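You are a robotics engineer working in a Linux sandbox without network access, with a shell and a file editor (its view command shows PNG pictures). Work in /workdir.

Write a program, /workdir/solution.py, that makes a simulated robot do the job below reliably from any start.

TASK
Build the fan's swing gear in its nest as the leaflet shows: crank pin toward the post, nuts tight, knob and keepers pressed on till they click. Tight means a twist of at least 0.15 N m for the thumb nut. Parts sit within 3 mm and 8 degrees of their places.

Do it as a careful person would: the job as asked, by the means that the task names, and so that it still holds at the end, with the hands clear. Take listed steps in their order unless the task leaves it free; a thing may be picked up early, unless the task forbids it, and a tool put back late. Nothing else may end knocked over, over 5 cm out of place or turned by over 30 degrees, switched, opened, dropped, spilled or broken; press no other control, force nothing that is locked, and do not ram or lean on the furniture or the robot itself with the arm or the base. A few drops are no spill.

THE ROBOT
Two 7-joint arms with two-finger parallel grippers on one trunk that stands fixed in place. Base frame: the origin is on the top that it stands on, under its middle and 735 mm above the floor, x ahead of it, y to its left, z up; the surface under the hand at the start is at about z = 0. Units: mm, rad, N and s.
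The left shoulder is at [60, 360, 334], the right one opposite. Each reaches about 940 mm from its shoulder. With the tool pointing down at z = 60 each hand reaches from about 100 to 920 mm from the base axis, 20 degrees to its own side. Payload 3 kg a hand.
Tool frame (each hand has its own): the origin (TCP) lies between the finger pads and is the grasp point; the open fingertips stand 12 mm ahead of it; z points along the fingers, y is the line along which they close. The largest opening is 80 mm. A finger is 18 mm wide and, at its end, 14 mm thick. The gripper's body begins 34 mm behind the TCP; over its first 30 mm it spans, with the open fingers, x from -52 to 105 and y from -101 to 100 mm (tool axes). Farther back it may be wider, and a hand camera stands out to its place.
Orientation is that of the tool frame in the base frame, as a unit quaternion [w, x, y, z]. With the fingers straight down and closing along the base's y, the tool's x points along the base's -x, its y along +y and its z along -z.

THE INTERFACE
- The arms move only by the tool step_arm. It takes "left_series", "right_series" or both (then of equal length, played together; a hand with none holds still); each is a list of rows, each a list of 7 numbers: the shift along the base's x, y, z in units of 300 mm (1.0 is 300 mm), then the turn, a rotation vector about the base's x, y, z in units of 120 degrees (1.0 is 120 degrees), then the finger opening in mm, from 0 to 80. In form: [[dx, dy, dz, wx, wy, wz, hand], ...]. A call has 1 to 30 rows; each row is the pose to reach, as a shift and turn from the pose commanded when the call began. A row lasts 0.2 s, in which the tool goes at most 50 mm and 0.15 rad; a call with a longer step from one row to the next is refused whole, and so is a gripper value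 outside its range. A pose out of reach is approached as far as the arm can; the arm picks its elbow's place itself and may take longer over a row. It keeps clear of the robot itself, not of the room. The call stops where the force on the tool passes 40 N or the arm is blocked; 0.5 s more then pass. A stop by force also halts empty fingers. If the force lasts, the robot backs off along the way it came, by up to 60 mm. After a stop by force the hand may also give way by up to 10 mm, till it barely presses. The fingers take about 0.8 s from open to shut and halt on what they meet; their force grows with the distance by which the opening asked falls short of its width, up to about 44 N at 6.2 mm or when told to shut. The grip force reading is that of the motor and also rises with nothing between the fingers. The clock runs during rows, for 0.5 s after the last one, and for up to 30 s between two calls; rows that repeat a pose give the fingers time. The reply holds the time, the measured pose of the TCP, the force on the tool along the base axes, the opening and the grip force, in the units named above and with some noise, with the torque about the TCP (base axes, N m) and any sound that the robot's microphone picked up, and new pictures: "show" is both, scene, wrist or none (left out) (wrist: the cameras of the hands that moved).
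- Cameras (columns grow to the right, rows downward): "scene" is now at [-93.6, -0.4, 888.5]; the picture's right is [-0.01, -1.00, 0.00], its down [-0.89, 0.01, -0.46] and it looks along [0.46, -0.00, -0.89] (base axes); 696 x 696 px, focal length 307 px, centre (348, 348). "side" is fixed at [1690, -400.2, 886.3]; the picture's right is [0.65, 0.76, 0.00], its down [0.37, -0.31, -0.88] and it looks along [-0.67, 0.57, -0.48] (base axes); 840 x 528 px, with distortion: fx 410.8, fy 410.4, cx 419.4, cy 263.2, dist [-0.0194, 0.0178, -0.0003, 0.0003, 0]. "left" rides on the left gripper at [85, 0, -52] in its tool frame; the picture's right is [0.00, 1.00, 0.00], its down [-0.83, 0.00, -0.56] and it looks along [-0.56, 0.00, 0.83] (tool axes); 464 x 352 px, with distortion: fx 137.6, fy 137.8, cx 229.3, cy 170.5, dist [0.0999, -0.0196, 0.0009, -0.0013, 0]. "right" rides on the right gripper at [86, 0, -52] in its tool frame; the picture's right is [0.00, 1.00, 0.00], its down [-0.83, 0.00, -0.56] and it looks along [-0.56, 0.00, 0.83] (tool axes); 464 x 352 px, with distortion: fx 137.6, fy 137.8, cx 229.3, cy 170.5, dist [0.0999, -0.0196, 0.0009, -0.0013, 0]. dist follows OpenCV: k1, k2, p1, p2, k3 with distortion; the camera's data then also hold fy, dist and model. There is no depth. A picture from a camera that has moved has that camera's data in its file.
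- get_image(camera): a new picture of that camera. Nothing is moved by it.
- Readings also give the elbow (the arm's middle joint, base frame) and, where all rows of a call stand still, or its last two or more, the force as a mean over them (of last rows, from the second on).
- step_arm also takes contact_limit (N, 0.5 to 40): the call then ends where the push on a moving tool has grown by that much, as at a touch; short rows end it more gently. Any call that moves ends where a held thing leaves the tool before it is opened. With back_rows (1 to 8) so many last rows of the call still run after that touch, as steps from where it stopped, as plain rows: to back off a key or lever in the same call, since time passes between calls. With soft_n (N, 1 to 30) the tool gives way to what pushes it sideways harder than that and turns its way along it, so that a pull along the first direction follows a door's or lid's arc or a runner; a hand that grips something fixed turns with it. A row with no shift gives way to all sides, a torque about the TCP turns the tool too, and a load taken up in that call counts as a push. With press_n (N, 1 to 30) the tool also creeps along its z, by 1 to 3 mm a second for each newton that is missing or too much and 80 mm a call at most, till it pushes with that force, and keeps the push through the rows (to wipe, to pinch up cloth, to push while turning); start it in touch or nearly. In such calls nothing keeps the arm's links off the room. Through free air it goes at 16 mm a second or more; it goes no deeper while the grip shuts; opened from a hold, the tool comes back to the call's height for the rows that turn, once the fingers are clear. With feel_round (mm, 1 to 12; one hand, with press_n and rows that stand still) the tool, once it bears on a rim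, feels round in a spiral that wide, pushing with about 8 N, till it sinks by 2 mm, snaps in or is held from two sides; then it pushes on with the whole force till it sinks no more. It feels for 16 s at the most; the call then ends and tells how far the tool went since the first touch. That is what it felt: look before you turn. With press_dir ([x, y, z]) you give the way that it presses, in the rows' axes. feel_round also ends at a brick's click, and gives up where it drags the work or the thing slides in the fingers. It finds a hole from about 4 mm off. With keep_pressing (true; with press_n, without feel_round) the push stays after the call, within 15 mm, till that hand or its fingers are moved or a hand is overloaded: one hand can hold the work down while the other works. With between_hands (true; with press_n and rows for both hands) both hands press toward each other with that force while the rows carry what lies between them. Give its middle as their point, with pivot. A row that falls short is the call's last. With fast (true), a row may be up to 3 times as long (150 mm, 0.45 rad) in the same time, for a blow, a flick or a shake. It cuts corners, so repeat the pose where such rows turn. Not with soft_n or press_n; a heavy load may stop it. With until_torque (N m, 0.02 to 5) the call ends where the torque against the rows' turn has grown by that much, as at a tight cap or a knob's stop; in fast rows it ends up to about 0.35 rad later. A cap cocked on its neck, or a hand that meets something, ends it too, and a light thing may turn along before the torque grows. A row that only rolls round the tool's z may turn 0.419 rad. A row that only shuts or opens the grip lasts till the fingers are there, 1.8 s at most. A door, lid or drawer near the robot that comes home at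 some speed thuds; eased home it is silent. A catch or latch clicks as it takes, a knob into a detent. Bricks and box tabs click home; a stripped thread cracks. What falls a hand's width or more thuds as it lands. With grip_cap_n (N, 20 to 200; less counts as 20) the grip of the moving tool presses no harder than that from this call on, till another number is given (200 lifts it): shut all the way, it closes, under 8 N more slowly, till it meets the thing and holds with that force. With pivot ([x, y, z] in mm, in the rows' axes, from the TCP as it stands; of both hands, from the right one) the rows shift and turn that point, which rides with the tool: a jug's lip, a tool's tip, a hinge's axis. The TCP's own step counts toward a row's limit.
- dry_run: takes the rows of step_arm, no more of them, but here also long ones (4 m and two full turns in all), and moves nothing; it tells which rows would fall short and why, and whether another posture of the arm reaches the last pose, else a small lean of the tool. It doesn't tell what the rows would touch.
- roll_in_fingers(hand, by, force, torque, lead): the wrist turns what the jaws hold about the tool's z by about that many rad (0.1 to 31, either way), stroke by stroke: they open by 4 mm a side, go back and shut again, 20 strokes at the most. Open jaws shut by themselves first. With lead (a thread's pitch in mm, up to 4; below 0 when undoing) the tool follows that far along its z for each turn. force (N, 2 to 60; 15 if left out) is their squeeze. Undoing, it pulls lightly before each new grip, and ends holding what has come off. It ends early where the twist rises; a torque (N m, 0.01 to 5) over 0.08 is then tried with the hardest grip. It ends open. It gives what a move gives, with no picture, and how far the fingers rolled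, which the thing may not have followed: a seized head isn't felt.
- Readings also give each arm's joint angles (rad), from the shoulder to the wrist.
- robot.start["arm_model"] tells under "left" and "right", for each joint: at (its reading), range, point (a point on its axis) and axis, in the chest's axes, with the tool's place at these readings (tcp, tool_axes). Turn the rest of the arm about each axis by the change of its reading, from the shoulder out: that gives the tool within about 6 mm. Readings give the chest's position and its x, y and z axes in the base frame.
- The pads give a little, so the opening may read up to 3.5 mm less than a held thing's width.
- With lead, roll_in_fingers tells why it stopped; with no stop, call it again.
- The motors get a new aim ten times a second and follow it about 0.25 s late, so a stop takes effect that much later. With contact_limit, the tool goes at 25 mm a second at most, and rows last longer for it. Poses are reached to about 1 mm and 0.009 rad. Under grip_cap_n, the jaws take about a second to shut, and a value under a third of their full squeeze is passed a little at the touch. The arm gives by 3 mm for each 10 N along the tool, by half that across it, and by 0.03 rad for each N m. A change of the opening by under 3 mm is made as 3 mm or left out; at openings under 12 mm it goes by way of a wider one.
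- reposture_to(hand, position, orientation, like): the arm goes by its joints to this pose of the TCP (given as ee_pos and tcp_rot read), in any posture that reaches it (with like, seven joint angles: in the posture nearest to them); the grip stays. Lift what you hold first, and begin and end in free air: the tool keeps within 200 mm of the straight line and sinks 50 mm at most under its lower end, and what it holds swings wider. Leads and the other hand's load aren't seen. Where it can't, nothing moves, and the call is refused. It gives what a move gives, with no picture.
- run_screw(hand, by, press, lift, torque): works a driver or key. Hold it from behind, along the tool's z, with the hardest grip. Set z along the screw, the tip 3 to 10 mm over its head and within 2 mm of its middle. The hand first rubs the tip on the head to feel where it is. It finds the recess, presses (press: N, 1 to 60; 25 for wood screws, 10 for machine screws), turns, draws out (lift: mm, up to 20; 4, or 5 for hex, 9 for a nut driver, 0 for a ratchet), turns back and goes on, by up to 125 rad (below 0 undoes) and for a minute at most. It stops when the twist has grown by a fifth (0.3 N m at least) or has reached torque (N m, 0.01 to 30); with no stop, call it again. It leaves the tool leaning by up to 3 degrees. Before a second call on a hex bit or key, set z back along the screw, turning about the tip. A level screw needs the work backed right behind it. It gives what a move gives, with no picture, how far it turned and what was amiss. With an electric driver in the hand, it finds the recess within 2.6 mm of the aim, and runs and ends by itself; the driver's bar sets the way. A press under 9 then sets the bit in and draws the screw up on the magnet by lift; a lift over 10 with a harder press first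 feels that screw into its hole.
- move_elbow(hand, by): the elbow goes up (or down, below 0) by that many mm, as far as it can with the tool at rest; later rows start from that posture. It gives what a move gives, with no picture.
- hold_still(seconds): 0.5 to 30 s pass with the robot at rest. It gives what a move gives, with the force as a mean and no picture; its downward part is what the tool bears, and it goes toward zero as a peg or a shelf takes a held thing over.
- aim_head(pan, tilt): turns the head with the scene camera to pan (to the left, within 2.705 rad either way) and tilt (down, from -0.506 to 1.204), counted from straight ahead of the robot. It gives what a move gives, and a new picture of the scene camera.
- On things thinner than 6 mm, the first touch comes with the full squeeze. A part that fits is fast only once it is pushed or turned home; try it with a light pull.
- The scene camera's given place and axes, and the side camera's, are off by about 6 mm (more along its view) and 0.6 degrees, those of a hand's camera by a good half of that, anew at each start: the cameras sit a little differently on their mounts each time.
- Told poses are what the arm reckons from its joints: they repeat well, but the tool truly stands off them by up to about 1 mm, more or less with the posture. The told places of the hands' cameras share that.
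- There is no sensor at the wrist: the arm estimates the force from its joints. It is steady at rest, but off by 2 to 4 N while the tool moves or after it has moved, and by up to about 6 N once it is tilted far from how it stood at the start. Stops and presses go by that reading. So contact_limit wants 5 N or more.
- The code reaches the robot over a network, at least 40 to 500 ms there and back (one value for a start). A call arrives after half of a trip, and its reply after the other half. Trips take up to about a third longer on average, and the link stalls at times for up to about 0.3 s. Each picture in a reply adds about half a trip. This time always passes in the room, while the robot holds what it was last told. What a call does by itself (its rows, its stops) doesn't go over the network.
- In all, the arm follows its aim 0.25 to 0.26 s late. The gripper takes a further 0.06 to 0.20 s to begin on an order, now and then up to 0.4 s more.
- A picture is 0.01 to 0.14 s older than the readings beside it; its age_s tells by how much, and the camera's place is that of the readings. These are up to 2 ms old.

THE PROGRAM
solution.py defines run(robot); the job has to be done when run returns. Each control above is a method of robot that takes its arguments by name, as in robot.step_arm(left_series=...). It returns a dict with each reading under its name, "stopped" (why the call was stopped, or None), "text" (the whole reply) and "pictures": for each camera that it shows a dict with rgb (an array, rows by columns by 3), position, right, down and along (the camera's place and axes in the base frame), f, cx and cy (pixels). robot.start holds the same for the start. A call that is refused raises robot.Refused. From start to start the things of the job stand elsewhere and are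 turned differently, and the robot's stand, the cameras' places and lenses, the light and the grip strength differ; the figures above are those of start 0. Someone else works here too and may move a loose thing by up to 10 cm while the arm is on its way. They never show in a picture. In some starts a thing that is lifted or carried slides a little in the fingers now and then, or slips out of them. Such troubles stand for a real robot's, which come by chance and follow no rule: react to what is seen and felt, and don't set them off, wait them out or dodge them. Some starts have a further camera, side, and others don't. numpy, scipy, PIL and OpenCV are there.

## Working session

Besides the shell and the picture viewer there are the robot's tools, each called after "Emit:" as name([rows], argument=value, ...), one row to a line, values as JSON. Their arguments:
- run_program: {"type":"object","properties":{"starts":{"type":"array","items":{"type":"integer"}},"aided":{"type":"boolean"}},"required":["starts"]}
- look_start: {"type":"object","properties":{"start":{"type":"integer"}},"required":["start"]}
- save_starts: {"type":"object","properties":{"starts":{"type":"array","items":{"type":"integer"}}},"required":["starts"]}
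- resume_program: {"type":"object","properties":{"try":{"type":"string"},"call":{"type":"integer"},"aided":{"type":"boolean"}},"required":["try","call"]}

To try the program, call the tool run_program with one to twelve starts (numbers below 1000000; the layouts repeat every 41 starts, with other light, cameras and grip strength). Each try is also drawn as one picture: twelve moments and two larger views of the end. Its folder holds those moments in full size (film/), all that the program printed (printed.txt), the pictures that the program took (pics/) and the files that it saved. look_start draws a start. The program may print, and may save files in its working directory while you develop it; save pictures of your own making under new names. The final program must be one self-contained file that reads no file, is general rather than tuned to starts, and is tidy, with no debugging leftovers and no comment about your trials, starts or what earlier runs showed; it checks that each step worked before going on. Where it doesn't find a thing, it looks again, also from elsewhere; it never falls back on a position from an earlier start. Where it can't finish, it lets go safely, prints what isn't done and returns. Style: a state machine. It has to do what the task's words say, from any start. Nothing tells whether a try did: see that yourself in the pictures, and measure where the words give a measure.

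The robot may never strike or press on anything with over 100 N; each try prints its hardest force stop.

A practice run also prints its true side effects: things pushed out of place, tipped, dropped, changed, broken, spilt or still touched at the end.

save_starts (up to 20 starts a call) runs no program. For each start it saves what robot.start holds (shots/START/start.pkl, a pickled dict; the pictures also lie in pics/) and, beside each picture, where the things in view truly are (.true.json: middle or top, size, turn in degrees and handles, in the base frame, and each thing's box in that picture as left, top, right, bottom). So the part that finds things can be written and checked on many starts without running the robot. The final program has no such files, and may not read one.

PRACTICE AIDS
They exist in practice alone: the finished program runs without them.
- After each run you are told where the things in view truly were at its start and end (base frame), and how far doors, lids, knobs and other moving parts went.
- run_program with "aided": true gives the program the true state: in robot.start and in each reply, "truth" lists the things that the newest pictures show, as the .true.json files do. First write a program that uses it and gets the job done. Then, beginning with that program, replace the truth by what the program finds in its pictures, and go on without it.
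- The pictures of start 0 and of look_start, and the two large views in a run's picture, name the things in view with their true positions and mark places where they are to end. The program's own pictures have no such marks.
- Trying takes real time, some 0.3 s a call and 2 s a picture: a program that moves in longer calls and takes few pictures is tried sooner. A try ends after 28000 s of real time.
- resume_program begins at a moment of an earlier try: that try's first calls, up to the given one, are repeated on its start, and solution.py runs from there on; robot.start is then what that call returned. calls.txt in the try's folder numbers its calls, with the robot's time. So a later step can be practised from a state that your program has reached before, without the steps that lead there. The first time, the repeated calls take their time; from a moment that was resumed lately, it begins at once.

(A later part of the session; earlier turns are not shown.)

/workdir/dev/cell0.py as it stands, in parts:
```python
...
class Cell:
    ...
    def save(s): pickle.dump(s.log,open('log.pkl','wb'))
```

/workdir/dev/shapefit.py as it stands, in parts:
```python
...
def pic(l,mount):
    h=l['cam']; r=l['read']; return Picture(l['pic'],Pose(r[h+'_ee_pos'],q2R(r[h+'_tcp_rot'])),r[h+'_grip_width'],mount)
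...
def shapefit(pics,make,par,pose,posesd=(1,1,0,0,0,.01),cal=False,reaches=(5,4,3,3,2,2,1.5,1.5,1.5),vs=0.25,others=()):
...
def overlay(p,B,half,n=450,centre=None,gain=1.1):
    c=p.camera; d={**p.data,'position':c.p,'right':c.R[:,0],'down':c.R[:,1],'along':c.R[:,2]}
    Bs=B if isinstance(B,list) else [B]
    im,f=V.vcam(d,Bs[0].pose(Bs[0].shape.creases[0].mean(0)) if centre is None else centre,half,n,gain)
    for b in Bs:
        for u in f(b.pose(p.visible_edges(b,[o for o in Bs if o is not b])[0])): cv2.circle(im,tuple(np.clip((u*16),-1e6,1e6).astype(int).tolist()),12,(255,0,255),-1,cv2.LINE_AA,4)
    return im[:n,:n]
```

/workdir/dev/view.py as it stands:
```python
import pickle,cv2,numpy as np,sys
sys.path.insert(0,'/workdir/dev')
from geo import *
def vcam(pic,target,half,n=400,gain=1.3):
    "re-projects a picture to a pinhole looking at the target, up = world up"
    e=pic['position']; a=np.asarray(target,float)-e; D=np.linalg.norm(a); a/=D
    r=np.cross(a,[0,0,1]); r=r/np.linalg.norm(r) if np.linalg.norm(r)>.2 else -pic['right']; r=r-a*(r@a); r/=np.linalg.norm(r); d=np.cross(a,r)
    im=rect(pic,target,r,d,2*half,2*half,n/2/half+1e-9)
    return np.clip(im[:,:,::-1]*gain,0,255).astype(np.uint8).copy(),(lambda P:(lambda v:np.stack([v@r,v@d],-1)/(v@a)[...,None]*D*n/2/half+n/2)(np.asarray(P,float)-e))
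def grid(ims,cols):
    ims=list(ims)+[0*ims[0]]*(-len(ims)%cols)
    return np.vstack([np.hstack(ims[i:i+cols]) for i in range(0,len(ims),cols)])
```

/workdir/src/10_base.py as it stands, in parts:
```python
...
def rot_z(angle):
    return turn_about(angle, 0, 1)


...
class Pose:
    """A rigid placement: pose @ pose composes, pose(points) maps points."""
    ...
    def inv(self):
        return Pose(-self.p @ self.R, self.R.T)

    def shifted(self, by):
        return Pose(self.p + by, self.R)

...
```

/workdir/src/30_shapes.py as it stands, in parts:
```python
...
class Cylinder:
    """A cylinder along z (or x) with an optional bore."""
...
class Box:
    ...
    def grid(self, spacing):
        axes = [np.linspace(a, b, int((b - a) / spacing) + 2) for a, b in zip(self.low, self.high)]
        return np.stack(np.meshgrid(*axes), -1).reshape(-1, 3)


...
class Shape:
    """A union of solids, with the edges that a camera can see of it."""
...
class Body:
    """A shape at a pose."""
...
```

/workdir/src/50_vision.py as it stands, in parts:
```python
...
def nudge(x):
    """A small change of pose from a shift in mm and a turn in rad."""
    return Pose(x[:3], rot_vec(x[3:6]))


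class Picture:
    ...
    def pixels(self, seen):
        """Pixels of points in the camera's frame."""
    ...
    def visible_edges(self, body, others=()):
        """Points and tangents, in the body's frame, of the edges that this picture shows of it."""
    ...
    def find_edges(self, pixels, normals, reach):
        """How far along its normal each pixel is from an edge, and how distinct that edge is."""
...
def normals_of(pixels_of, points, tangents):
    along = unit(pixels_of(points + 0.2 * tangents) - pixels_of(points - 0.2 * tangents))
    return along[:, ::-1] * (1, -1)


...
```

View /tmp/m.png

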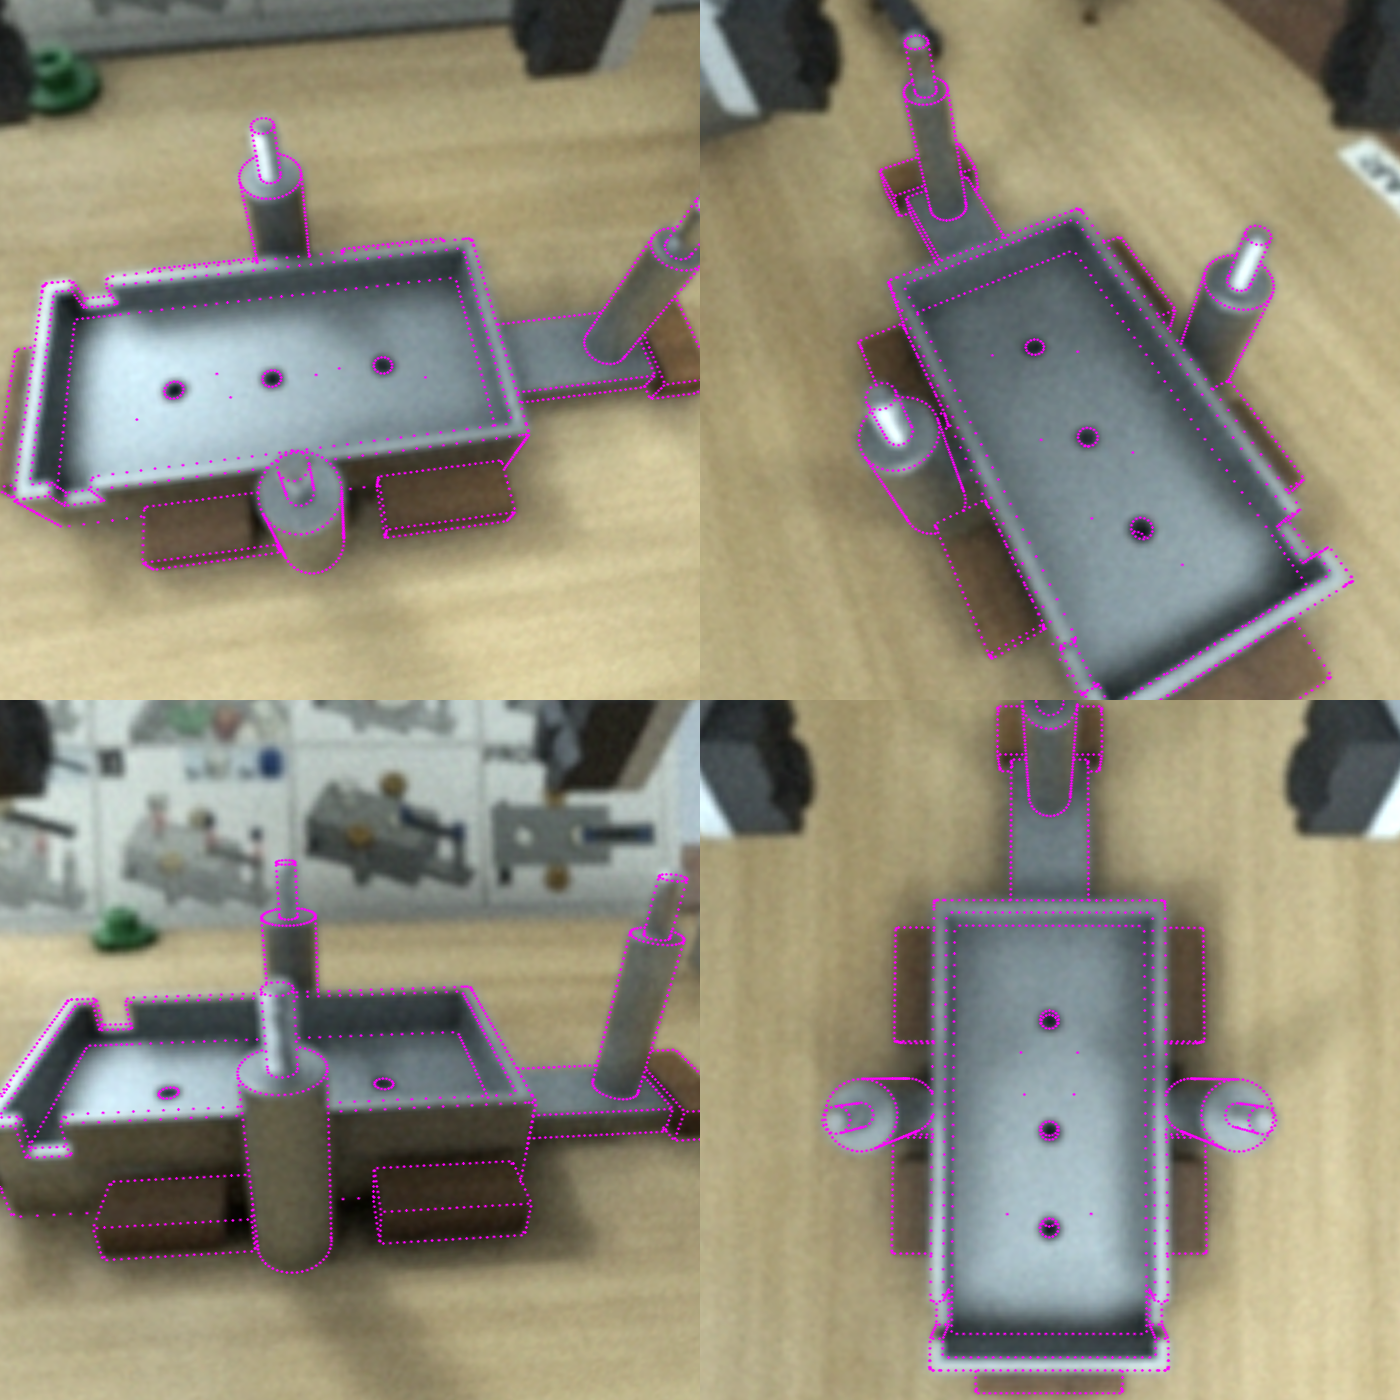

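```bash
cd /workdir; cat > /tmp/a.py <<'E'
exec(open('dev/shapefit.py').read())
L=pickle.load(open('runs/007_start1/log.pkl','rb'))
def case(w=29,y0=-53,y1=63,top=26,wall=3,floor=12,h1=32.,h2=6,h3=-24,hr=2.6,sx=41,sy=0,sr=8,sz=45,pr=2.7,pz=61,py=-88,por=6,poz=52,ppr=3,ppz=66,aw=11,az=8,s0=46.7,s1=55.6,sb=17.3,ae=-99,nz=10,nx=43,n0=-50,n1=-18,n2=8,n3=40,nw=20,ne=77,nf=-113,nv=15):
    S=[]
    for s in(1,-1):
        X=sorted((s*w,s*(w-wall))); N=sorted((s*(w+.5),s*nx))
        S+=[Box(X,(y0,s0),(floor,top)),Box(X,(s1,y1),(floor,top)),Box(X,(s0,s1),(floor,sb)),Cylinder(sr,0,sz,(s*sx,sy)),Cylinder(pr,sz,pz,(s*sx,sy)),Box(N,(n0,n1),(0,nz)),Box(N,(n2,n3),(0,nz))]
    S+=[Box((-w,w),(y0,y0+wall),(floor,top)),Box((-w,w),(y1-wall,y1),(floor,top)),Box((-nw,nw),(y1+.5,ne),(0,nz)),Box((-nv,nv),(nf,ae-.5),(0,nz))]
    S+=[Cylinder(12,0,floor,(0,h),hr) for h in(h1,h2,h3)]+[Box((-w,-5),(y0,y1),(0,floor)),Box((5,w),(y0,y1),(0,floor))]+[Box((-5,5),y,(0,floor)) for y in((y0,h3-5),(h3+5,h2-5),(h2+5,h1-5),(h1+5,y1))]
    S+=[Box((-aw,aw),(ae,y0),(0,az)),Cylinder(por,az,poz,(0,py)),Cylinder(ppr,poz,ppz,(0,py))]
    return Shape(*S)
S=case()
def calib(P,pose,lens=1,vs=.3):
    n=len(P); sd=np.r_[2,2,.7,0,0,.01, 4,4,4,.007,.007,.007, np.array([.02,.005,2,2,.02,.01])*lens,np.full(3*n,vs)]
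    x=np.zeros(len(sd)); d0=[dict(p.data) for p in P]
    def setl(p,i,x):
        d=dict(d0[i]); d['f']*=1+x[12]; d['fy']*=1+x[12]+x[13]; d['cx']+=x[14]; d['cy']+=x[15]; d['dist']=d['dist']+np.r_[x[16:18],0,0,0]; p.data=d
    m0=P[0].mount.copy()
    def px(p,i,x,Q):
        setl(p,i,x); return p.pixels(((p.told.shifted(x[18+3*i:21+3*i])@nudge(m0+x[6:12])).inv()@pose@nudge(x[:6]))(Q))
    E=[p.visible_edges(Body(S,pose)) for p in P]
    for reach in (4,3,2,2,1.5,1.5,1.5):
        Js,Os,Ws=[],[],[]
        for i,p in enumerate(P):
            Q,T=E[i]; u=px(p,i,x,Q); N=normals_of(lambda q:px(p,i,x,q),Q,T); o,w=p.find_edges(u,N,reach); J=np.zeros((len(u),len(x)))
            for j in list(range(18))+list(range(18+3*i,21+3*i)):
                y=x.copy(); y[j]+=1e-4*sd[j]; J[:,j]=((px(p,i,y,Q)-u)*N).sum(1)/1e-4
            Js.append(J);Os.append(o);Ws.append(w)
        J,o,w=np.vstack(Js),np.concatenate(Os),np.concatenate(Ws); st=np.zeros(len(x)); s=np.where(sd>0,sd,1)
        for sc in(1,.6,.35,.35):
            t=w/(1+((o-J@st)/(sc*reach))**2)**2; H=J.T@(t[:,None]*J)+np.eye(len(x)); st=np.linalg.solve(H,J.T@(t*o)-x/s)
        x+=st*sd
    e=np.sqrt(np.diag(np.linalg.inv(H)))*sd
    print('pose',x[:3],np.degrees(x[5]).round(2),'mount',(m0+x[6:12])[:3],np.degrees((m0+x[6:12])[3:]),'lens',x[12:18]*[100,100,1,1,100,100],e[12:18]*[100,100,1,1,100,100],'support %.3f %.3f'%(np.mean(w*(abs(o-J@st)<.9)),np.mean(w*(abs(o-J@st)<.3))))
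    print(x[18:].reshape(-1,3).T)
    for p,d in zip(P,d0): p.data=d
P=[pic(l,np.load('/tmp/mountL2.npy')) for l in L if l['tag']=='case']
print(P[0].data.keys(),P[0].data['dist'])
for lens in (0,1): calib(P,Pose((360,-50,12)),lens)
L=pickle.load(open('runs/003_start0/log.pkl','rb'))
P=[pic(l,np.zeros(6)) for l in L if l['tag']=='case']
for lens in (0,1): calib(P,Pose((360,50,12)),lens)
E
python3 /tmp/a.py
```

```text
dict_keys(['position', 'right', 'down', 'along', 'f', 'cx', 'cy', 'fy', 'dist', 'model', 'age_s', 'rgb']) [ 0.1  -0.02  0.   -0.    0.  ]
pose [0.25 0.21 0.34] 0.16 mount [ 0.09 -0.98 -0.74] [ 0.07  0.37 -0.  ] lens [0. 0. 0. 0. 0. 0.] [0. 0. 0. 0. 0. 0.] support 0.703 0.394
[[ 0.   -0.01 -0.24  0.13  0.03  0.11  0.2   0.17 -0.09 -0.04 -0.27]
 [ 0.18 -0.15 -0.07 -0.   -0.27 -0.08  0.07 -0.02  0.14  0.03  0.16]
 [ 0.04  0.19  0.04 -0.03 -0.04 -0.09  0.09 -0.09 -0.15 -0.22  0.2 ]]
pose [0.26 0.2  0.46] 0.2 mount [-0.06 -0.8  -0.23] [ 0.04  0.34 -0.04] lens [-0.35 -0.31 -0.23  0.14  0.44 -1.39] [0.2  0.08 0.16 0.22 0.42 0.27] support 0.706 0.400
[[ 0.01 -0.02 -0.23  0.16  0.06  0.13  0.21  0.16 -0.13 -0.08 -0.27]
 [ 0.18 -0.12 -0.08 -0.01 -0.25 -0.07  0.11  0.    0.14 -0.08  0.18]
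 [ 0.04  0.19  0.02 -0.   -0.13 -0.07  0.12 -0.22 -0.16 -0.13  0.26]]
pose [-0.1   0.12 -0.27] 0.03 mount [ -1.25  -0.15 -10.11] [0.07 0.38 0.12] lens [0. 0. 0. 0. 0. 0.] [0. 0. 0. 0. 0. 0.] support 0.711 0.464
[[-0.47 -0.25 -0.25 -0.09 -0.23 -0.64  1.93]
 [-0.09  0.29  0.21  0.31 -0.19 -0.45 -0.09]
 [ 0.1   0.    0.29  0.13 -0.07 -0.12 -0.28]]
pose [ 0.09  0.15 -0.23] -0.06 mount [-1.    0.21 -8.89] [0.15 0.59 0.21] lens [-1.87 -0.1   0.75  0.34  4.88  4.14] [0.32 0.12 0.18 0.32 0.73 0.71] support 0.632 0.374
[[-0.19  0.05 -0.05  0.03  0.2  -0.34  0.29]
 [-0.1   0.26 -0.19  0.24 -0.04 -0.09 -0.1 ]
 [ 0.23  0.11  0.13  0.22 -0.14 -0.2  -0.31]]
```

```bash
cd /workdir; cat > /tmp/a.py <<'E'
exec(open('dev/shapefit.py').read())
L=pickle.load(open('runs/007_start1/log.pkl','rb'))
m=np.r_[0.09,-0.98,-0.74,np.radians([.07,.37,0])]; np.save('/tmp/mountL.npy',m)
def PP(t): return [pic(l,m.copy()) for l in L if l['tag']==t]
def S(**k): return {a:(b,1.5) for a,b in k.items()}
ims=[]
def show(P,B,h,idx=(0,2,3,4)): ims.extend(overlay(P[i],B,h,400) for i in idx)
R=(3,3,2,2,1.5,1.5)
P=PP('shaft')
def shaft(z,r,x0,x1,br,bx,wr,w0,w1,cx0,cx1,cw,cz,ct):
    return Shape(Cylinder(r,bx,x1,(0,z),lying=True),Cylinder(br,x0,bx,(0,z),lying=True),Cylinder(wr,w0,w1,(0,z),lying=True),*[Box((c-ct,c+ct),(-cw,cw),(0,cz)) for c in(cx0,cx1)])
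B=shapefit(P,shaft,S(z=14,r=4,x0=-41.5,x1=41.5,br=7,bx=-26,wr=5.5,w0=-19,w1=29,cx0=-21,cx1=33,cw=12,cz=11,ct=1.5),Pose((294,120,12.3)),(0,1,0,0,0,.01),reaches=R); show(P,B,50,(0,1,3,4))
P=PP('spindle')
def sp(hw,hz,gr,g0,g1,r,z1,tr,tz): return Shape(Box((-hw,hw),(-hw,hw),(0,hz)),Cylinder(gr,g0,g1),Cylinder(r,g1,z1),Cylinder(tr,z1,tz))
B=shapefit(P,sp,S(hw=12,hz=8,gr=7.5,g0=9,g1=13,r=4,z1=53,tr=3,tz=63),Pose((270,200,12.3)),(1,1,0,0,0,.01),reaches=R); show(P,B,42)
P=PP('axle')
def ax(hw,hz,r,tz): return Shape(Box((-hw,hw),(-hw,hw),(0,hz)),Cylinder(r,hz,tz))
B=shapefit(P,ax,S(hw=12,hz=8,r=2.6,tz=39),Pose((270,270,12.3)),(1,1,0,0,0,.01),reaches=R); show(P,B,32)
P=PP('crank')
def cr(sr,gr,g0,g1,nr,h0,h1,hr,pr,po,pz): return Shape(Cylinder(sr,0,g0),Cylinder(gr,g0,g1),Cylinder(nr,g1,h0),Cylinder(hr,h0,h1),Cylinder(pr,h1,pz,(po,0)))
B=shapefit(P,cr,S(sr=2.6,gr=21,g0=18,g1=24,nr=6,h0=39,h1=49,hr=11,pr=3,po=7,pz=63),Pose((361,212,12.3),rot_z(np.radians(-36))),(1,1,0,0,0,.1),reaches=(5,4)+R); show(P,B,42)
cv2.imwrite('/tmp/m.png',V.grid(ims,4)); ims=[]
P=PP('idler')
def idl(gr,g1,r,z,b): return Shape(Cylinder(gr,0,g1,bore=b),Cylinder(r,g1,z,bore=b))
B=shapefit(P,idl,S(gr=17,g1=5,r=8,z=22,b=3),Pose((405,319,12.3)),(1,1,0,0,0,0),reaches=R); show(P,B,26)
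P=PP('worm')
B=shapefit(P,idl,S(gr=13,g1=6,r=7.5,z=16,b=4.3),Pose((499,28,12.3)),(1,1,0,0,0,0),reaches=R); show(P,B,24,(0,1,2,2))
m=np.zeros(6)
P=PP('lid')
def lid(w,y0,y1,h,t,ex,er,ew,eb,sy,sr,by,br):
    return Shape(Box((-w,w),(y0,y1),(0,h-t)),*[s for sg in(1,-1) for s in(Cylinder(er,h-t,h,(sg*ex,0),eb),Box(sorted((sg*14,sg*(ex-5))),(-ew,ew),(h-t,h)),Box(sorted((sg*13,sg*w)),(y0,y1),(h-t,h)))],Cylinder(19,h-t,h,(0,by),br),Cylinder(19,h-t,h,(0,sy),sr),*[Box((-13,13),y,(h-t,h)) for y in((y0,by-13),(by+13,sy-13),(sy+13,y1))])
p=S(w=29,y0=-53,y1=63,h=22,t=3,ex=41,er=9,ew=7,eb=4,sy=32,sr=4.5,by=-24,br=12); p['h']=(22,0); p['y0']=(-53,.2); p['y1']=(63,.2)
B=shapefit(P,lid,p,Pose((430,-280,12.3)),(3,3,0,0,0,.02),cal=True,reaches=(8,6,5,4)+R); show(P,B,70,(0,1,2,3)); m=P[0].mount.copy(); np.save('/tmp/mountR.npy',m)
P=PP('link')
def link(a,r,b,w,z0,z1): return Shape(Box((-w,w),(-a+5,a-5),(z0,z1)),*[Cylinder(r,z0,z1,(0,s*a),b) for s in(1,-1)])
B=shapefit(P,link,S(a=28.5,r=7.5,b=3.6,w=5.5,z0=8,z1=13),Pose((335,-250,12.3)),(1,1,0,0,0,.02),reaches=R); show(P,B,45,(0,1,3,4))
cv2.imwrite('/tmp/m2.png',V.grid(ims,4))
P=PP('nut')
def nut(r,z0,z,b): return Shape(Cylinder(r,z0,z,bore=b))
B=shapefit(P,nut,S(r=12,z0=4,z=13,b=3.5),Pose((238,-245,12.3)),(1,1,0,0,0,0),reaches=R)
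E
python3 /tmp/a.py
```

```text
{'z': '14.33~0.17', 'r': '3.17~0.15', 'x0': '-40.44~0.16', 'x1': '42.03~0.25', 'br': '6.66~0.08', 'bx': '-25.33~0.18', 'wr': '5.57~0.07', 'w0': '-17.84~0.23', 'w1': '30.23~0.27', 'cx0': '-21.75~0.17', 'cx1': '35.23~0.17', 'cw': '11.89~0.12', 'cz': '13.48~0.31', 'ct': '0.94~0.09'}
pose [294.  119.9  12.3] [ 0.    0.   -0.07] mount [ 0.09 -0.98 -0.74] [0.07 0.37 0.  ] support 0.64 view sd [0.1  0.02 0.04]
{'hw': '12.97~0.07', 'hz': '9.01~0.24', 'gr': '7.86~0.11', 'g0': '9.39~0.43', 'g1': '15.41~0.24', 'r': '3.84~0.07', 'z1': '54.54~0.23', 'tr': '2.60~0.12', 'tz': '62.65~0.22'}
pose [269.97 199.82  12.3 ] [0.   0.   0.19] mount [ 0.09 -0.98 -0.74] [0.07 0.37 0.  ] support 0.68 view sd [0.1  0.07 0.1 ]Traceback (most recent call last):
  File "/tmp/a.py", line 15, in <module>
    B=shapefit(P,sp,S(hw=12,hz=8,gr=7.5,g0=9,g1=13,r=4,z1=53,tr=3,tz=63),Pose((270,200,12.3)),(1,1,0,0,0,.01),reaches=R); show(P,B,42)
                                                                                                                          ~~~~^^^^^^^^
  File "/tmp/a.py", line 7, in show
    def show(P,B,h,idx=(0,2,3,4)): ims.extend(overlay(P[i],B,h,400) for i in idx)
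                                   ~~~~~~~~~~^^^^^^^^^^^^^^^^^^^^^^^^^^^^^^^^^^^^
  File "/tmp/a.py", line 7, in <genexpr>
    def show(P,B,h,idx=(0,2,3,4)): ims.extend(overlay(P[i],B,h,400) for i in idx)
                                                      ~^^^
IndexError: list index out of range
```

View /tmp/m.png

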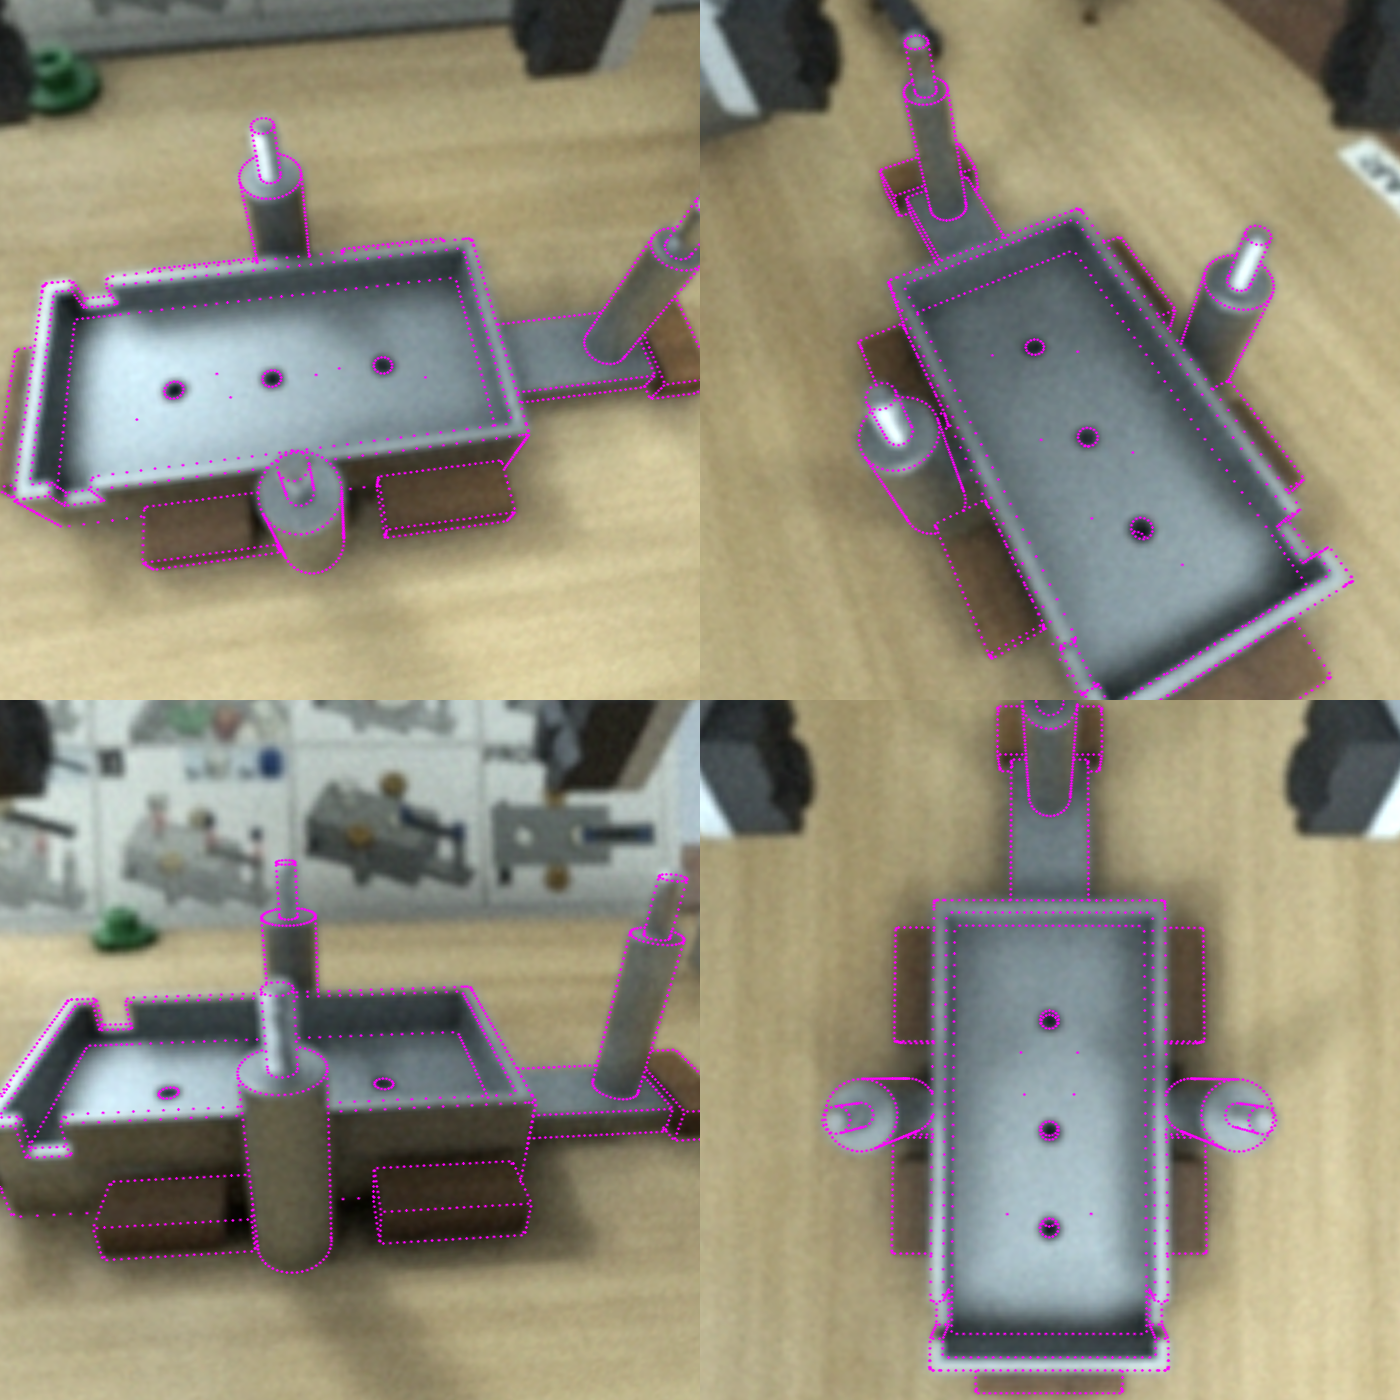

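View /tmp/m2.png

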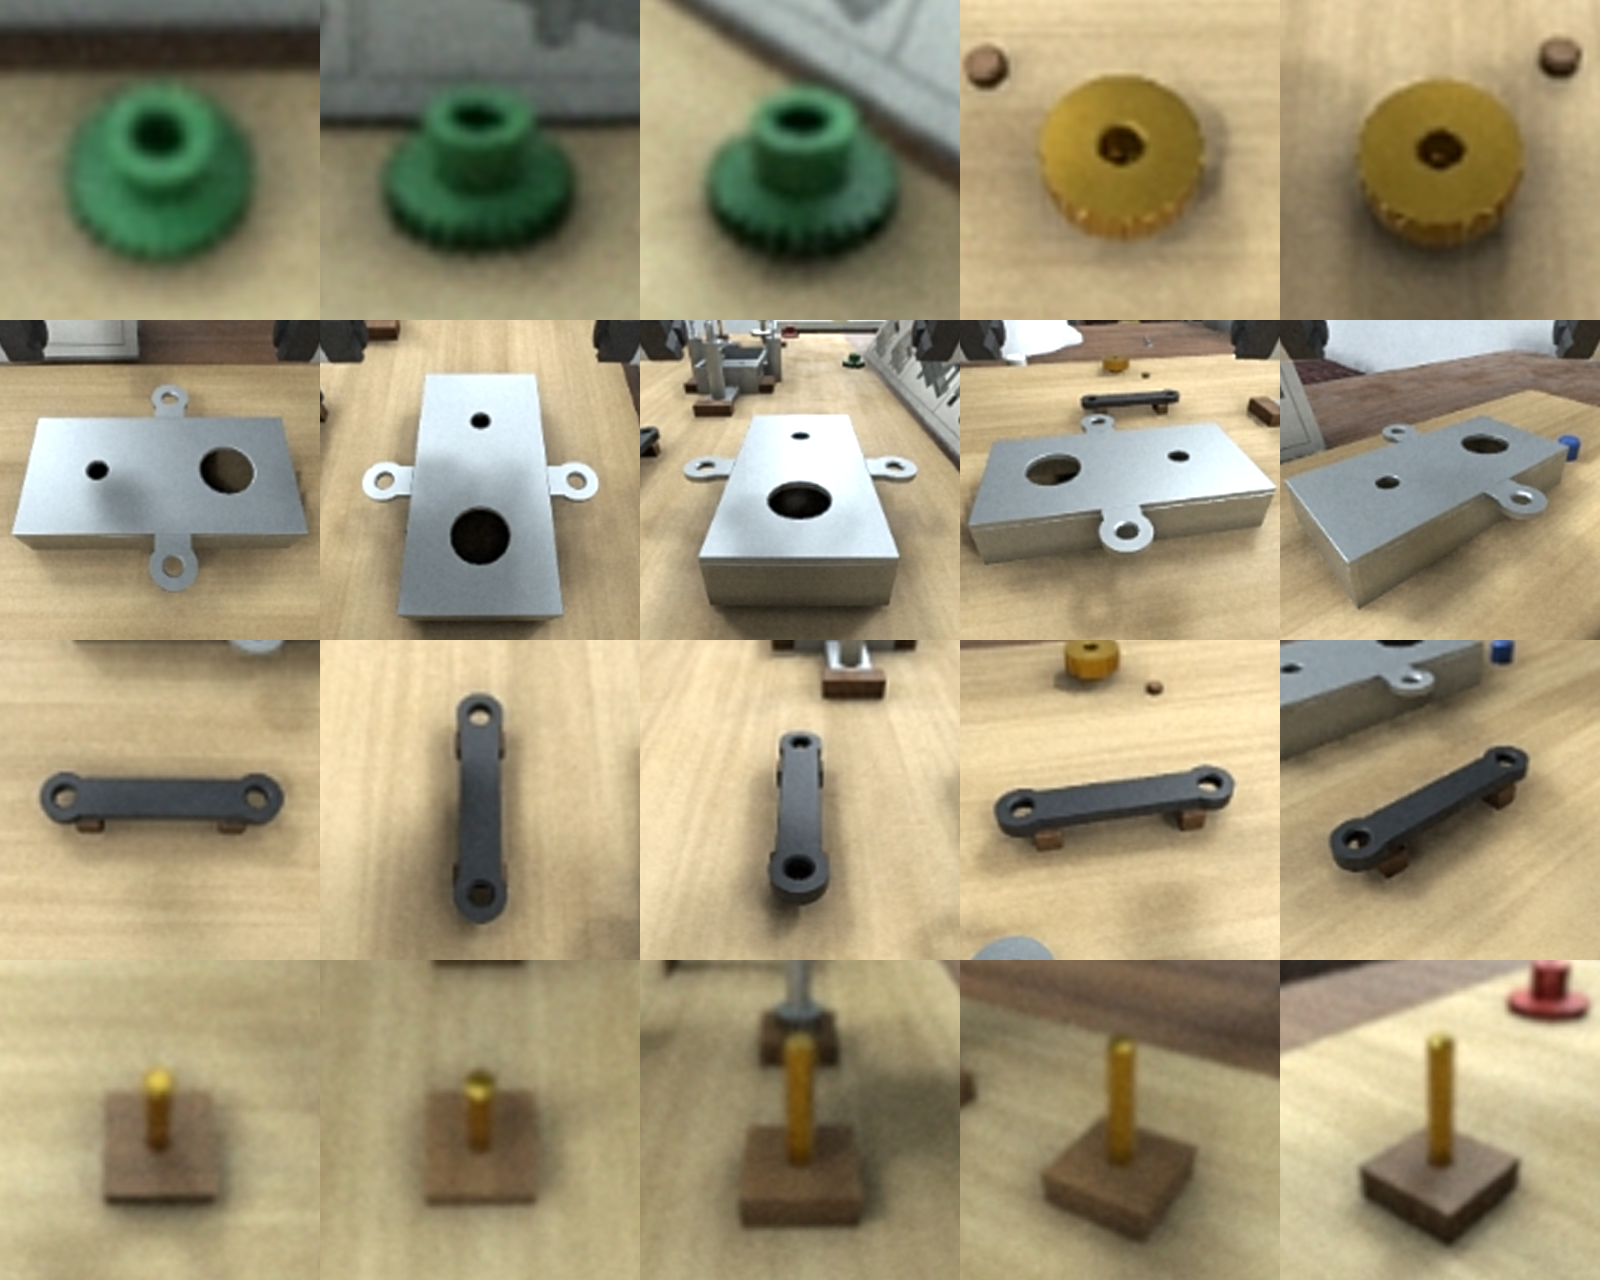

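```bash
cd /workdir; sed -i 's/overlay(P\[i\],B,h,400)/overlay(P[min(i,len(P)-1)],B,h,330)/' /tmp/a.py; python3 /tmp/a.py && python3 -c "
import cv2,numpy as np
a=cv2.imread('/tmp/m.png');b=cv2.imread('/tmp/m2.png');cv2.imwrite('/tmp/m3.png',np.vstack([a[:,330:990],]).copy() if 0 else np.hstack([a[:,:330],a[:,660:],b[:,:330],b[:,660:990]]))"
```

```text
{'z': '14.33~0.17', 'r': '3.17~0.15', 'x0': '-40.44~0.16', 'x1': '42.03~0.25', 'br': '6.66~0.08', 'bx': '-25.33~0.18', 'wr': '5.57~0.07', 'w0': '-17.84~0.23', 'w1': '30.23~0.27', 'cx0': '-21.75~0.17', 'cx1': '35.23~0.17', 'cw': '11.89~0.12', 'cz': '13.48~0.31', 'ct': '0.94~0.09'}
pose [294.  119.9  12.3] [ 0.    0.   -0.07] mount [ 0.09 -0.98 -0.74] [0.07 0.37 0.  ] support 0.64 view sd [0.1  0.02 0.04]
{'hw': '12.97~0.07', 'hz': '9.01~0.24', 'gr': '7.86~0.11', 'g0': '9.39~0.43', 'g1': '15.41~0.24', 'r': '3.84~0.07', 'z1': '54.54~0.23', 'tr': '2.60~0.12', 'tz': '62.65~0.22'}
pose [269.97 199.82  12.3 ] [0.   0.   0.19] mount [ 0.09 -0.98 -0.74] [0.07 0.37 0.  ] support 0.68 view sd [0.1  0.07 0.1 ]
{'hw': '12.94~0.06', 'hz': '9.07~0.17', 'r': '2.67~0.07', 'tz': '38.17~0.27'}
pose [270.03 270.08  12.3 ] [0.   0.   0.08] mount [ 0.09 -0.98 -0.74] [0.07 0.37 0.  ] support 0.79 view sd [0.13 0.12 0.1 ]
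{'sr': '2.79~0.88', 'gr': '22.35~0.08', 'g0': '16.04~0.29', 'g1': '22.16~0.20', 'nr': '5.75~0.12', 'h0': '39.64~0.19', 'h1': '49.67~0.17', 'hr': '10.84~0.07', 'pr': '2.69~0.09', 'po': '6.80~0.13', 'pz': '63.99~0.23'}
pose [361.27 212.19  12.3 ] [  0.     0.   -36.92] mount [ 0.09 -0.98 -0.74] [0.07 0.37 0.  ] support 0.73 view sd [0.06 0.09 0.07]
{'gr': '18.10~0.07', 'g1': '6.48~0.17', 'r': '8.19~0.07', 'z': '22.59~0.16', 'b': '2.74~0.12'}
pose [405.24 319.06  12.3 ] [0. 0. 0.] mount [ 0.09 -0.98 -0.74] [0.07 0.37 0.  ] support 0.81 view sd [0.07 0.08 0.06]
{'gr': '14.26~0.12', 'g1': '6.14~0.27', 'r': '7.60~0.11', 'z': '15.25~0.25', 'b': '3.66~0.17'}
pose [499.76  28.27  12.3 ] [0. 0. 0.] mount [ 0.09 -0.98 -0.74] [0.07 0.37 0.  ] support 0.84 view sd [0.1  0.07 0.08]
{'w': '28.89~0.08', 'y0': '-53.01~0.20', 'y1': '63.01~0.20', 'h': '22.00~0.00', 't': '0.05~0.07', 'ex': '41.00~1.50', 'er': '9.00~1.50', 'ew': '7.00~1.50', 'eb': '4.00~1.50', 'sy': '32.00~1.50', 'sr': '4.50~1.50', 'by': '-24.00~1.50', 'br': '12.00~1.50'}
pose [ 430.28 -279.88   12.3 ] [0.   0.   0.05] mount [-0.7   1.56 -8.91] [-0.09  0.21  0.03] support 0.93 view sd [0.31 0.18 0.12]
{'a': '28.55~0.08', 'r': '7.54~0.06', 'b': '3.77~0.08', 'w': '5.96~0.06', 'z0': '8.02~0.23', 'z1': '12.77~0.19'}
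pose [ 335.14 -250.23   12.3 ] [0.   0.   0.08] mount [-0.7   1.56 -8.91] [-0.09  0.21  0.03] support 0.85 view sd [0.16 0.1  0.08]
{'r': '12.76~0.10', 'z0': '4.73~0.63', 'z': '12.68~0.50', 'b': '3.42~0.14'}
pose [ 238.36 -245.33   12.3 ] [0. 0. 0.] mount [-0.7   1.56 -8.91] [-0.09  0.21  0.03] support 0.89 view sd [0.   0.02 0.01]
```

View /tmp/m3.png

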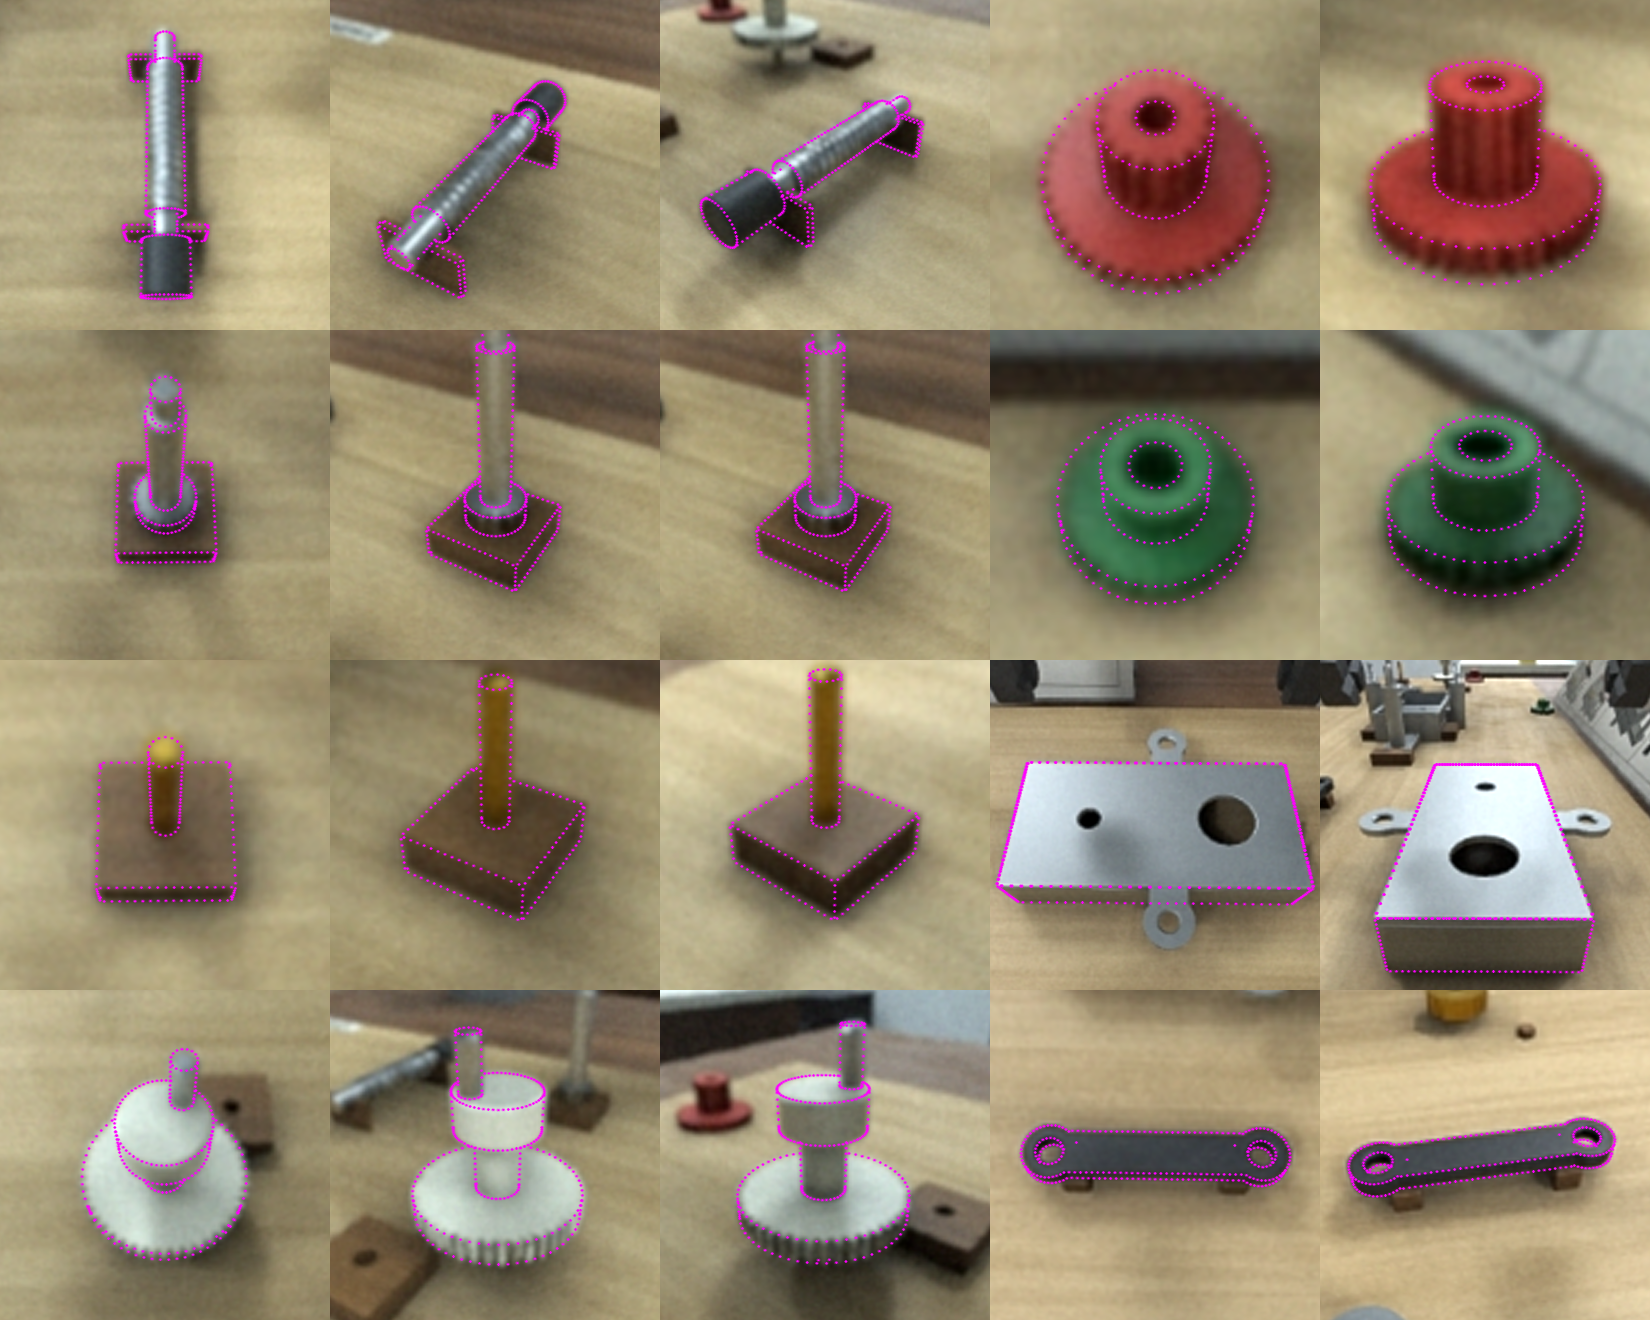

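```bash
cd /workdir; cat > /tmp/a.py <<'E'
exec(open('dev/shapefit.py').read())
L=pickle.load(open('runs/007_start1/log.pkl','rb'))
m=np.load('/tmp/mountR.npy')
def PP(t): return [pic(l,m.copy()) for l in L if l['tag']==t]
def S(**k): return {a:(b,1) for a,b in k.items()}
P=PP('lid')
def lid(w,y0,y1,h,t,ex,er,ew,eb,sy,sr,by,br):
    return Shape(Box((-w,w),(y0,y0+3),(0,h-t)),Box((-w,w),(y1-3,y1),(0,h-t)),*[s for sg in(1,-1) for s in(Box(sorted((sg*w,sg*(w-3))),(y0,y1),(0,h-t)),Cylinder(er,h-t,h,(sg*ex,0),eb),Box(sorted((sg*14,sg*(ex-5))),(-ew,ew),(h-t,h)),Box(sorted((sg*13,sg*w)),(y0,y1),(h-t,h)))],Cylinder(19,h-t,h,(0,by),br),Cylinder(19,h-t,h,(0,sy),sr),*[Box((-13,13),y,(h-t,h)) for y in((y0,by-13),(by+13,sy-13),(sy+13,y1))])
p=S(w=29,y0=-53,y1=63,h=22,t=3,ex=41,er=9,ew=7,eb=4,sy=32,sr=4.5,by=-24,br=12); p['h']=(22,0); p['y0']=(-53,.1); p['y1']=(63,.1); p['t']=(3,0)
B=shapefit(P,lid,p,Pose((430.3,-280,12.3)),(3,3,0,0,0,.02),cal=True,reaches=(3,2,2,1.5,1.5))
T={}
for l in L:
    for t in (l['truth'] or {}).get('things',[]) if isinstance(l['truth'],dict) else (l['truth'] or []): T[t['name'],tuple(t['centre'])]=t
for k in sorted(T): print(k,T[k]['size'],T[k]['yaw'],T[k]['tilt'])
print(type(L[0]['truth']),str(L[0]['truth'])[:600])
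L=pickle.load(open('runs/003_start0/log.pkl','rb'))
T={}
for l in L:
    for t in (l.get('truth') or {}).get('things',[]) if isinstance(l.get('truth'),dict) else (l.get('truth') or []): T[t['name'],tuple(t['centre'])]=t
for k in sorted(T): print(k,T[k]['size'],T[k]['yaw'],T[k]['tilt'])
ims=[V.vcam(L[i]['pic'],t,25,300)[0] for i,t in ((23,(259,-103,19)),(24,(259,-103,19)),(25,(266,-222,17)),(26,(266,-222,17)),(27,(204,-385,9)),(28,(204,-385,9)),(29,(331,-378,6)),(30,(331,-378,6)))]
cv2.imwrite('/tmp/m.png',np.vstack([V.grid(ims,4),np.hstack([cv2.resize(L[i]['pic']['rgb'][:,:,::-1],(400,303)) for i in(25,27,18)])]))
E
python3 /tmp/a.py
```

```text
{'w': '28.93~0.07', 'y0': '-53.02~0.08', 'y1': '63.01~0.09', 'h': '22.00~0.00', 't': '3.00~0.00', 'ex': '41.09~0.09', 'er': '9.01~0.05', 'ew': '7.03~0.10', 'eb': '4.14~0.07', 'sy': '32.22~0.14', 'sr': '4.61~0.09', 'by': '-24.04~0.09', 'br': '11.67~0.05'}
pose [ 430.24 -279.93   12.3 ] [0.   0.   0.08] mount [-0.75  1.35 -8.94] [-0.16  0.23  0.  ] support 0.88 view sd [0.29 0.11 0.1 ]
('clutch spindle', (270.0, 200.0, 44.0)) [15.0, 15.0, 63.0] -90.0 0
('clutch spring', (101.0, -177.0, 5.0)) [13.0, 13.0, 10.0] -139.0 0
('crank gear', (361.0, 212.0, 44.0)) [43.0, 43.0, 63.0] -36.0 0
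('gear case', (360.0, -68.0, 45.0)) [162.0, 98.0, 66.0] -90.0 0
('gear case lid', (430.0, -275.0, 23.0)) [116.0, 100.0, 22.0] -90.0 0
('idler axle', (270.0, 270.0, 32.0)) [6.0, 6.0, 39.0] -90.0 0
('idler gear', (405.0, 319.0, 23.0)) [35.0, 35.0, 22.0] 19.0 0
('link keeper', (363.0, -436.0, 18.0)) [13.0, 13.0, 12.0] 50.0 0
('link keeper', (416.0, -363.0, 18.0)) [13.0, 13.0, 12.0] 66.0 0
('pull knob', (189.0, -345.0, 9.0)) [20.0, 20.0, 18.0] 80.0 0
('swing gear board', (360.0, -50.0, 14.0)) [840.0, 320.0, 27.0] -90.0 0
('swing gear leaflet', (632.0, -50.0, 133.0)) [420.0, 193.0, 265.0] -90.0 0
('swing link', (335.0, -250.0, 23.0)) [72.0, 15.0, 5.0] -90.0 0
('thumb nut', (201.0, -479.0, 9.0)) [25.0, 24.0, 13.0] -6.0 33
('thumb nut', (238.0, -245.0, 19.0)) [25.0, 24.0, 13.0] -55.0 0
('worm gear', (499.0, 28.0, 20.0)) [27.0, 27.0, 16.0] -34.0 0
('worm shaft', (294.0, 120.0, 26.0)) [14.0, 83.0, 14.0] -90.0 0
<class 'list'> [{'name': 'worm shaft', 'centre': [294.0, 120.0, 26.0], 'size': [14.0, 83.0, 14.0], 'yaw': -90.0, 'tilt': 0, 'foot_top_z': [19.0, 33.0]}, {'name': 'clutch spindle', 'centre': [270.0, 200.0, 44.0], 'size': [15.0, 15.0, 63.0], 'yaw': -90.0, 'tilt': 0, 'foot_top_z': [12.0, 75.0]}, {'name': 'idler gear', 'centre': [405.0, 319.0, 23.0], 'size': [35.0, 35.0, 22.0], 'yaw': 19.0, 'tilt': 0, 'foot_top_z': [12.0, 34.0]}, {'name': 'crank gear', 'centre': [361.0, 212.0, 44.0], 'size': [43.0, 43.0, 63.0], 'yaw': -36.0, 'tilt': 0, 'foot_top_z': [12.0, 75.0]}, {'name': 'worm gear', 'centre': [499.0, 28.0, 20
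('clutch spindle', (270.0, 300.0, 44.0)) [15.0, 15.0, 63.0] -90.0 0
('clutch spring', (202.0, -199.0, 17.0)) [13.0, 13.0, 10.0] 65.0 0
('crank gear', (338.0, 314.0, 44.0)) [43.0, 43.0, 63.0] -12.0 0
('gear case', (360.0, 32.0, 45.0)) [162.0, 98.0, 66.0] -90.0 0
('gear case lid', (425.0, -162.0, 23.0)) [116.0, 100.0, 22.0] -97.0 0
('gear case lid', (430.0, -175.0, 23.0)) [116.0, 100.0, 22.0] -90.0 0
('idler axle', (270.0, 370.0, 32.0)) [6.0, 6.0, 39.0] -90.0 0
('idler gear', (428.0, 297.0, 23.0)) [35.0, 35.0, 22.0] 142.0 0
('link keeper', (331.0, -378.0, 6.0)) [13.0, 13.0, 12.0] -165.0 0
('link keeper', (477.0, -273.0, 18.0)) [13.0, 13.0, 12.0] -108.0 0
('pull knob', (204.0, -385.0, 9.0)) [20.0, 20.0, 18.0] 158.0 0
('swing gear board', (360.0, 50.0, 14.0)) [840.0, 320.0, 27.0] -90.0 0
('swing gear leaflet', (632.0, 50.0, 133.0)) [420.0, 193.0, 265.0] -90.0 0
('swing link', (335.0, -150.0, 23.0)) [72.0, 15.0, 5.0] -90.0 0
('thumb nut', (140.0, -249.0, 7.0)) [25.0, 24.0, 13.0] 85.0 0
('thumb nut', (259.0, -103.0, 19.0)) [25.0, 24.0, 13.0] -156.0 0
('worm gear', (417.0, 244.0, 20.0)) [27.0, 27.0, 16.0] 165.0 0
('worm shaft', (294.0, 220.0, 26.0)) [14.0, 83.0, 14.0] -90.0 0
```

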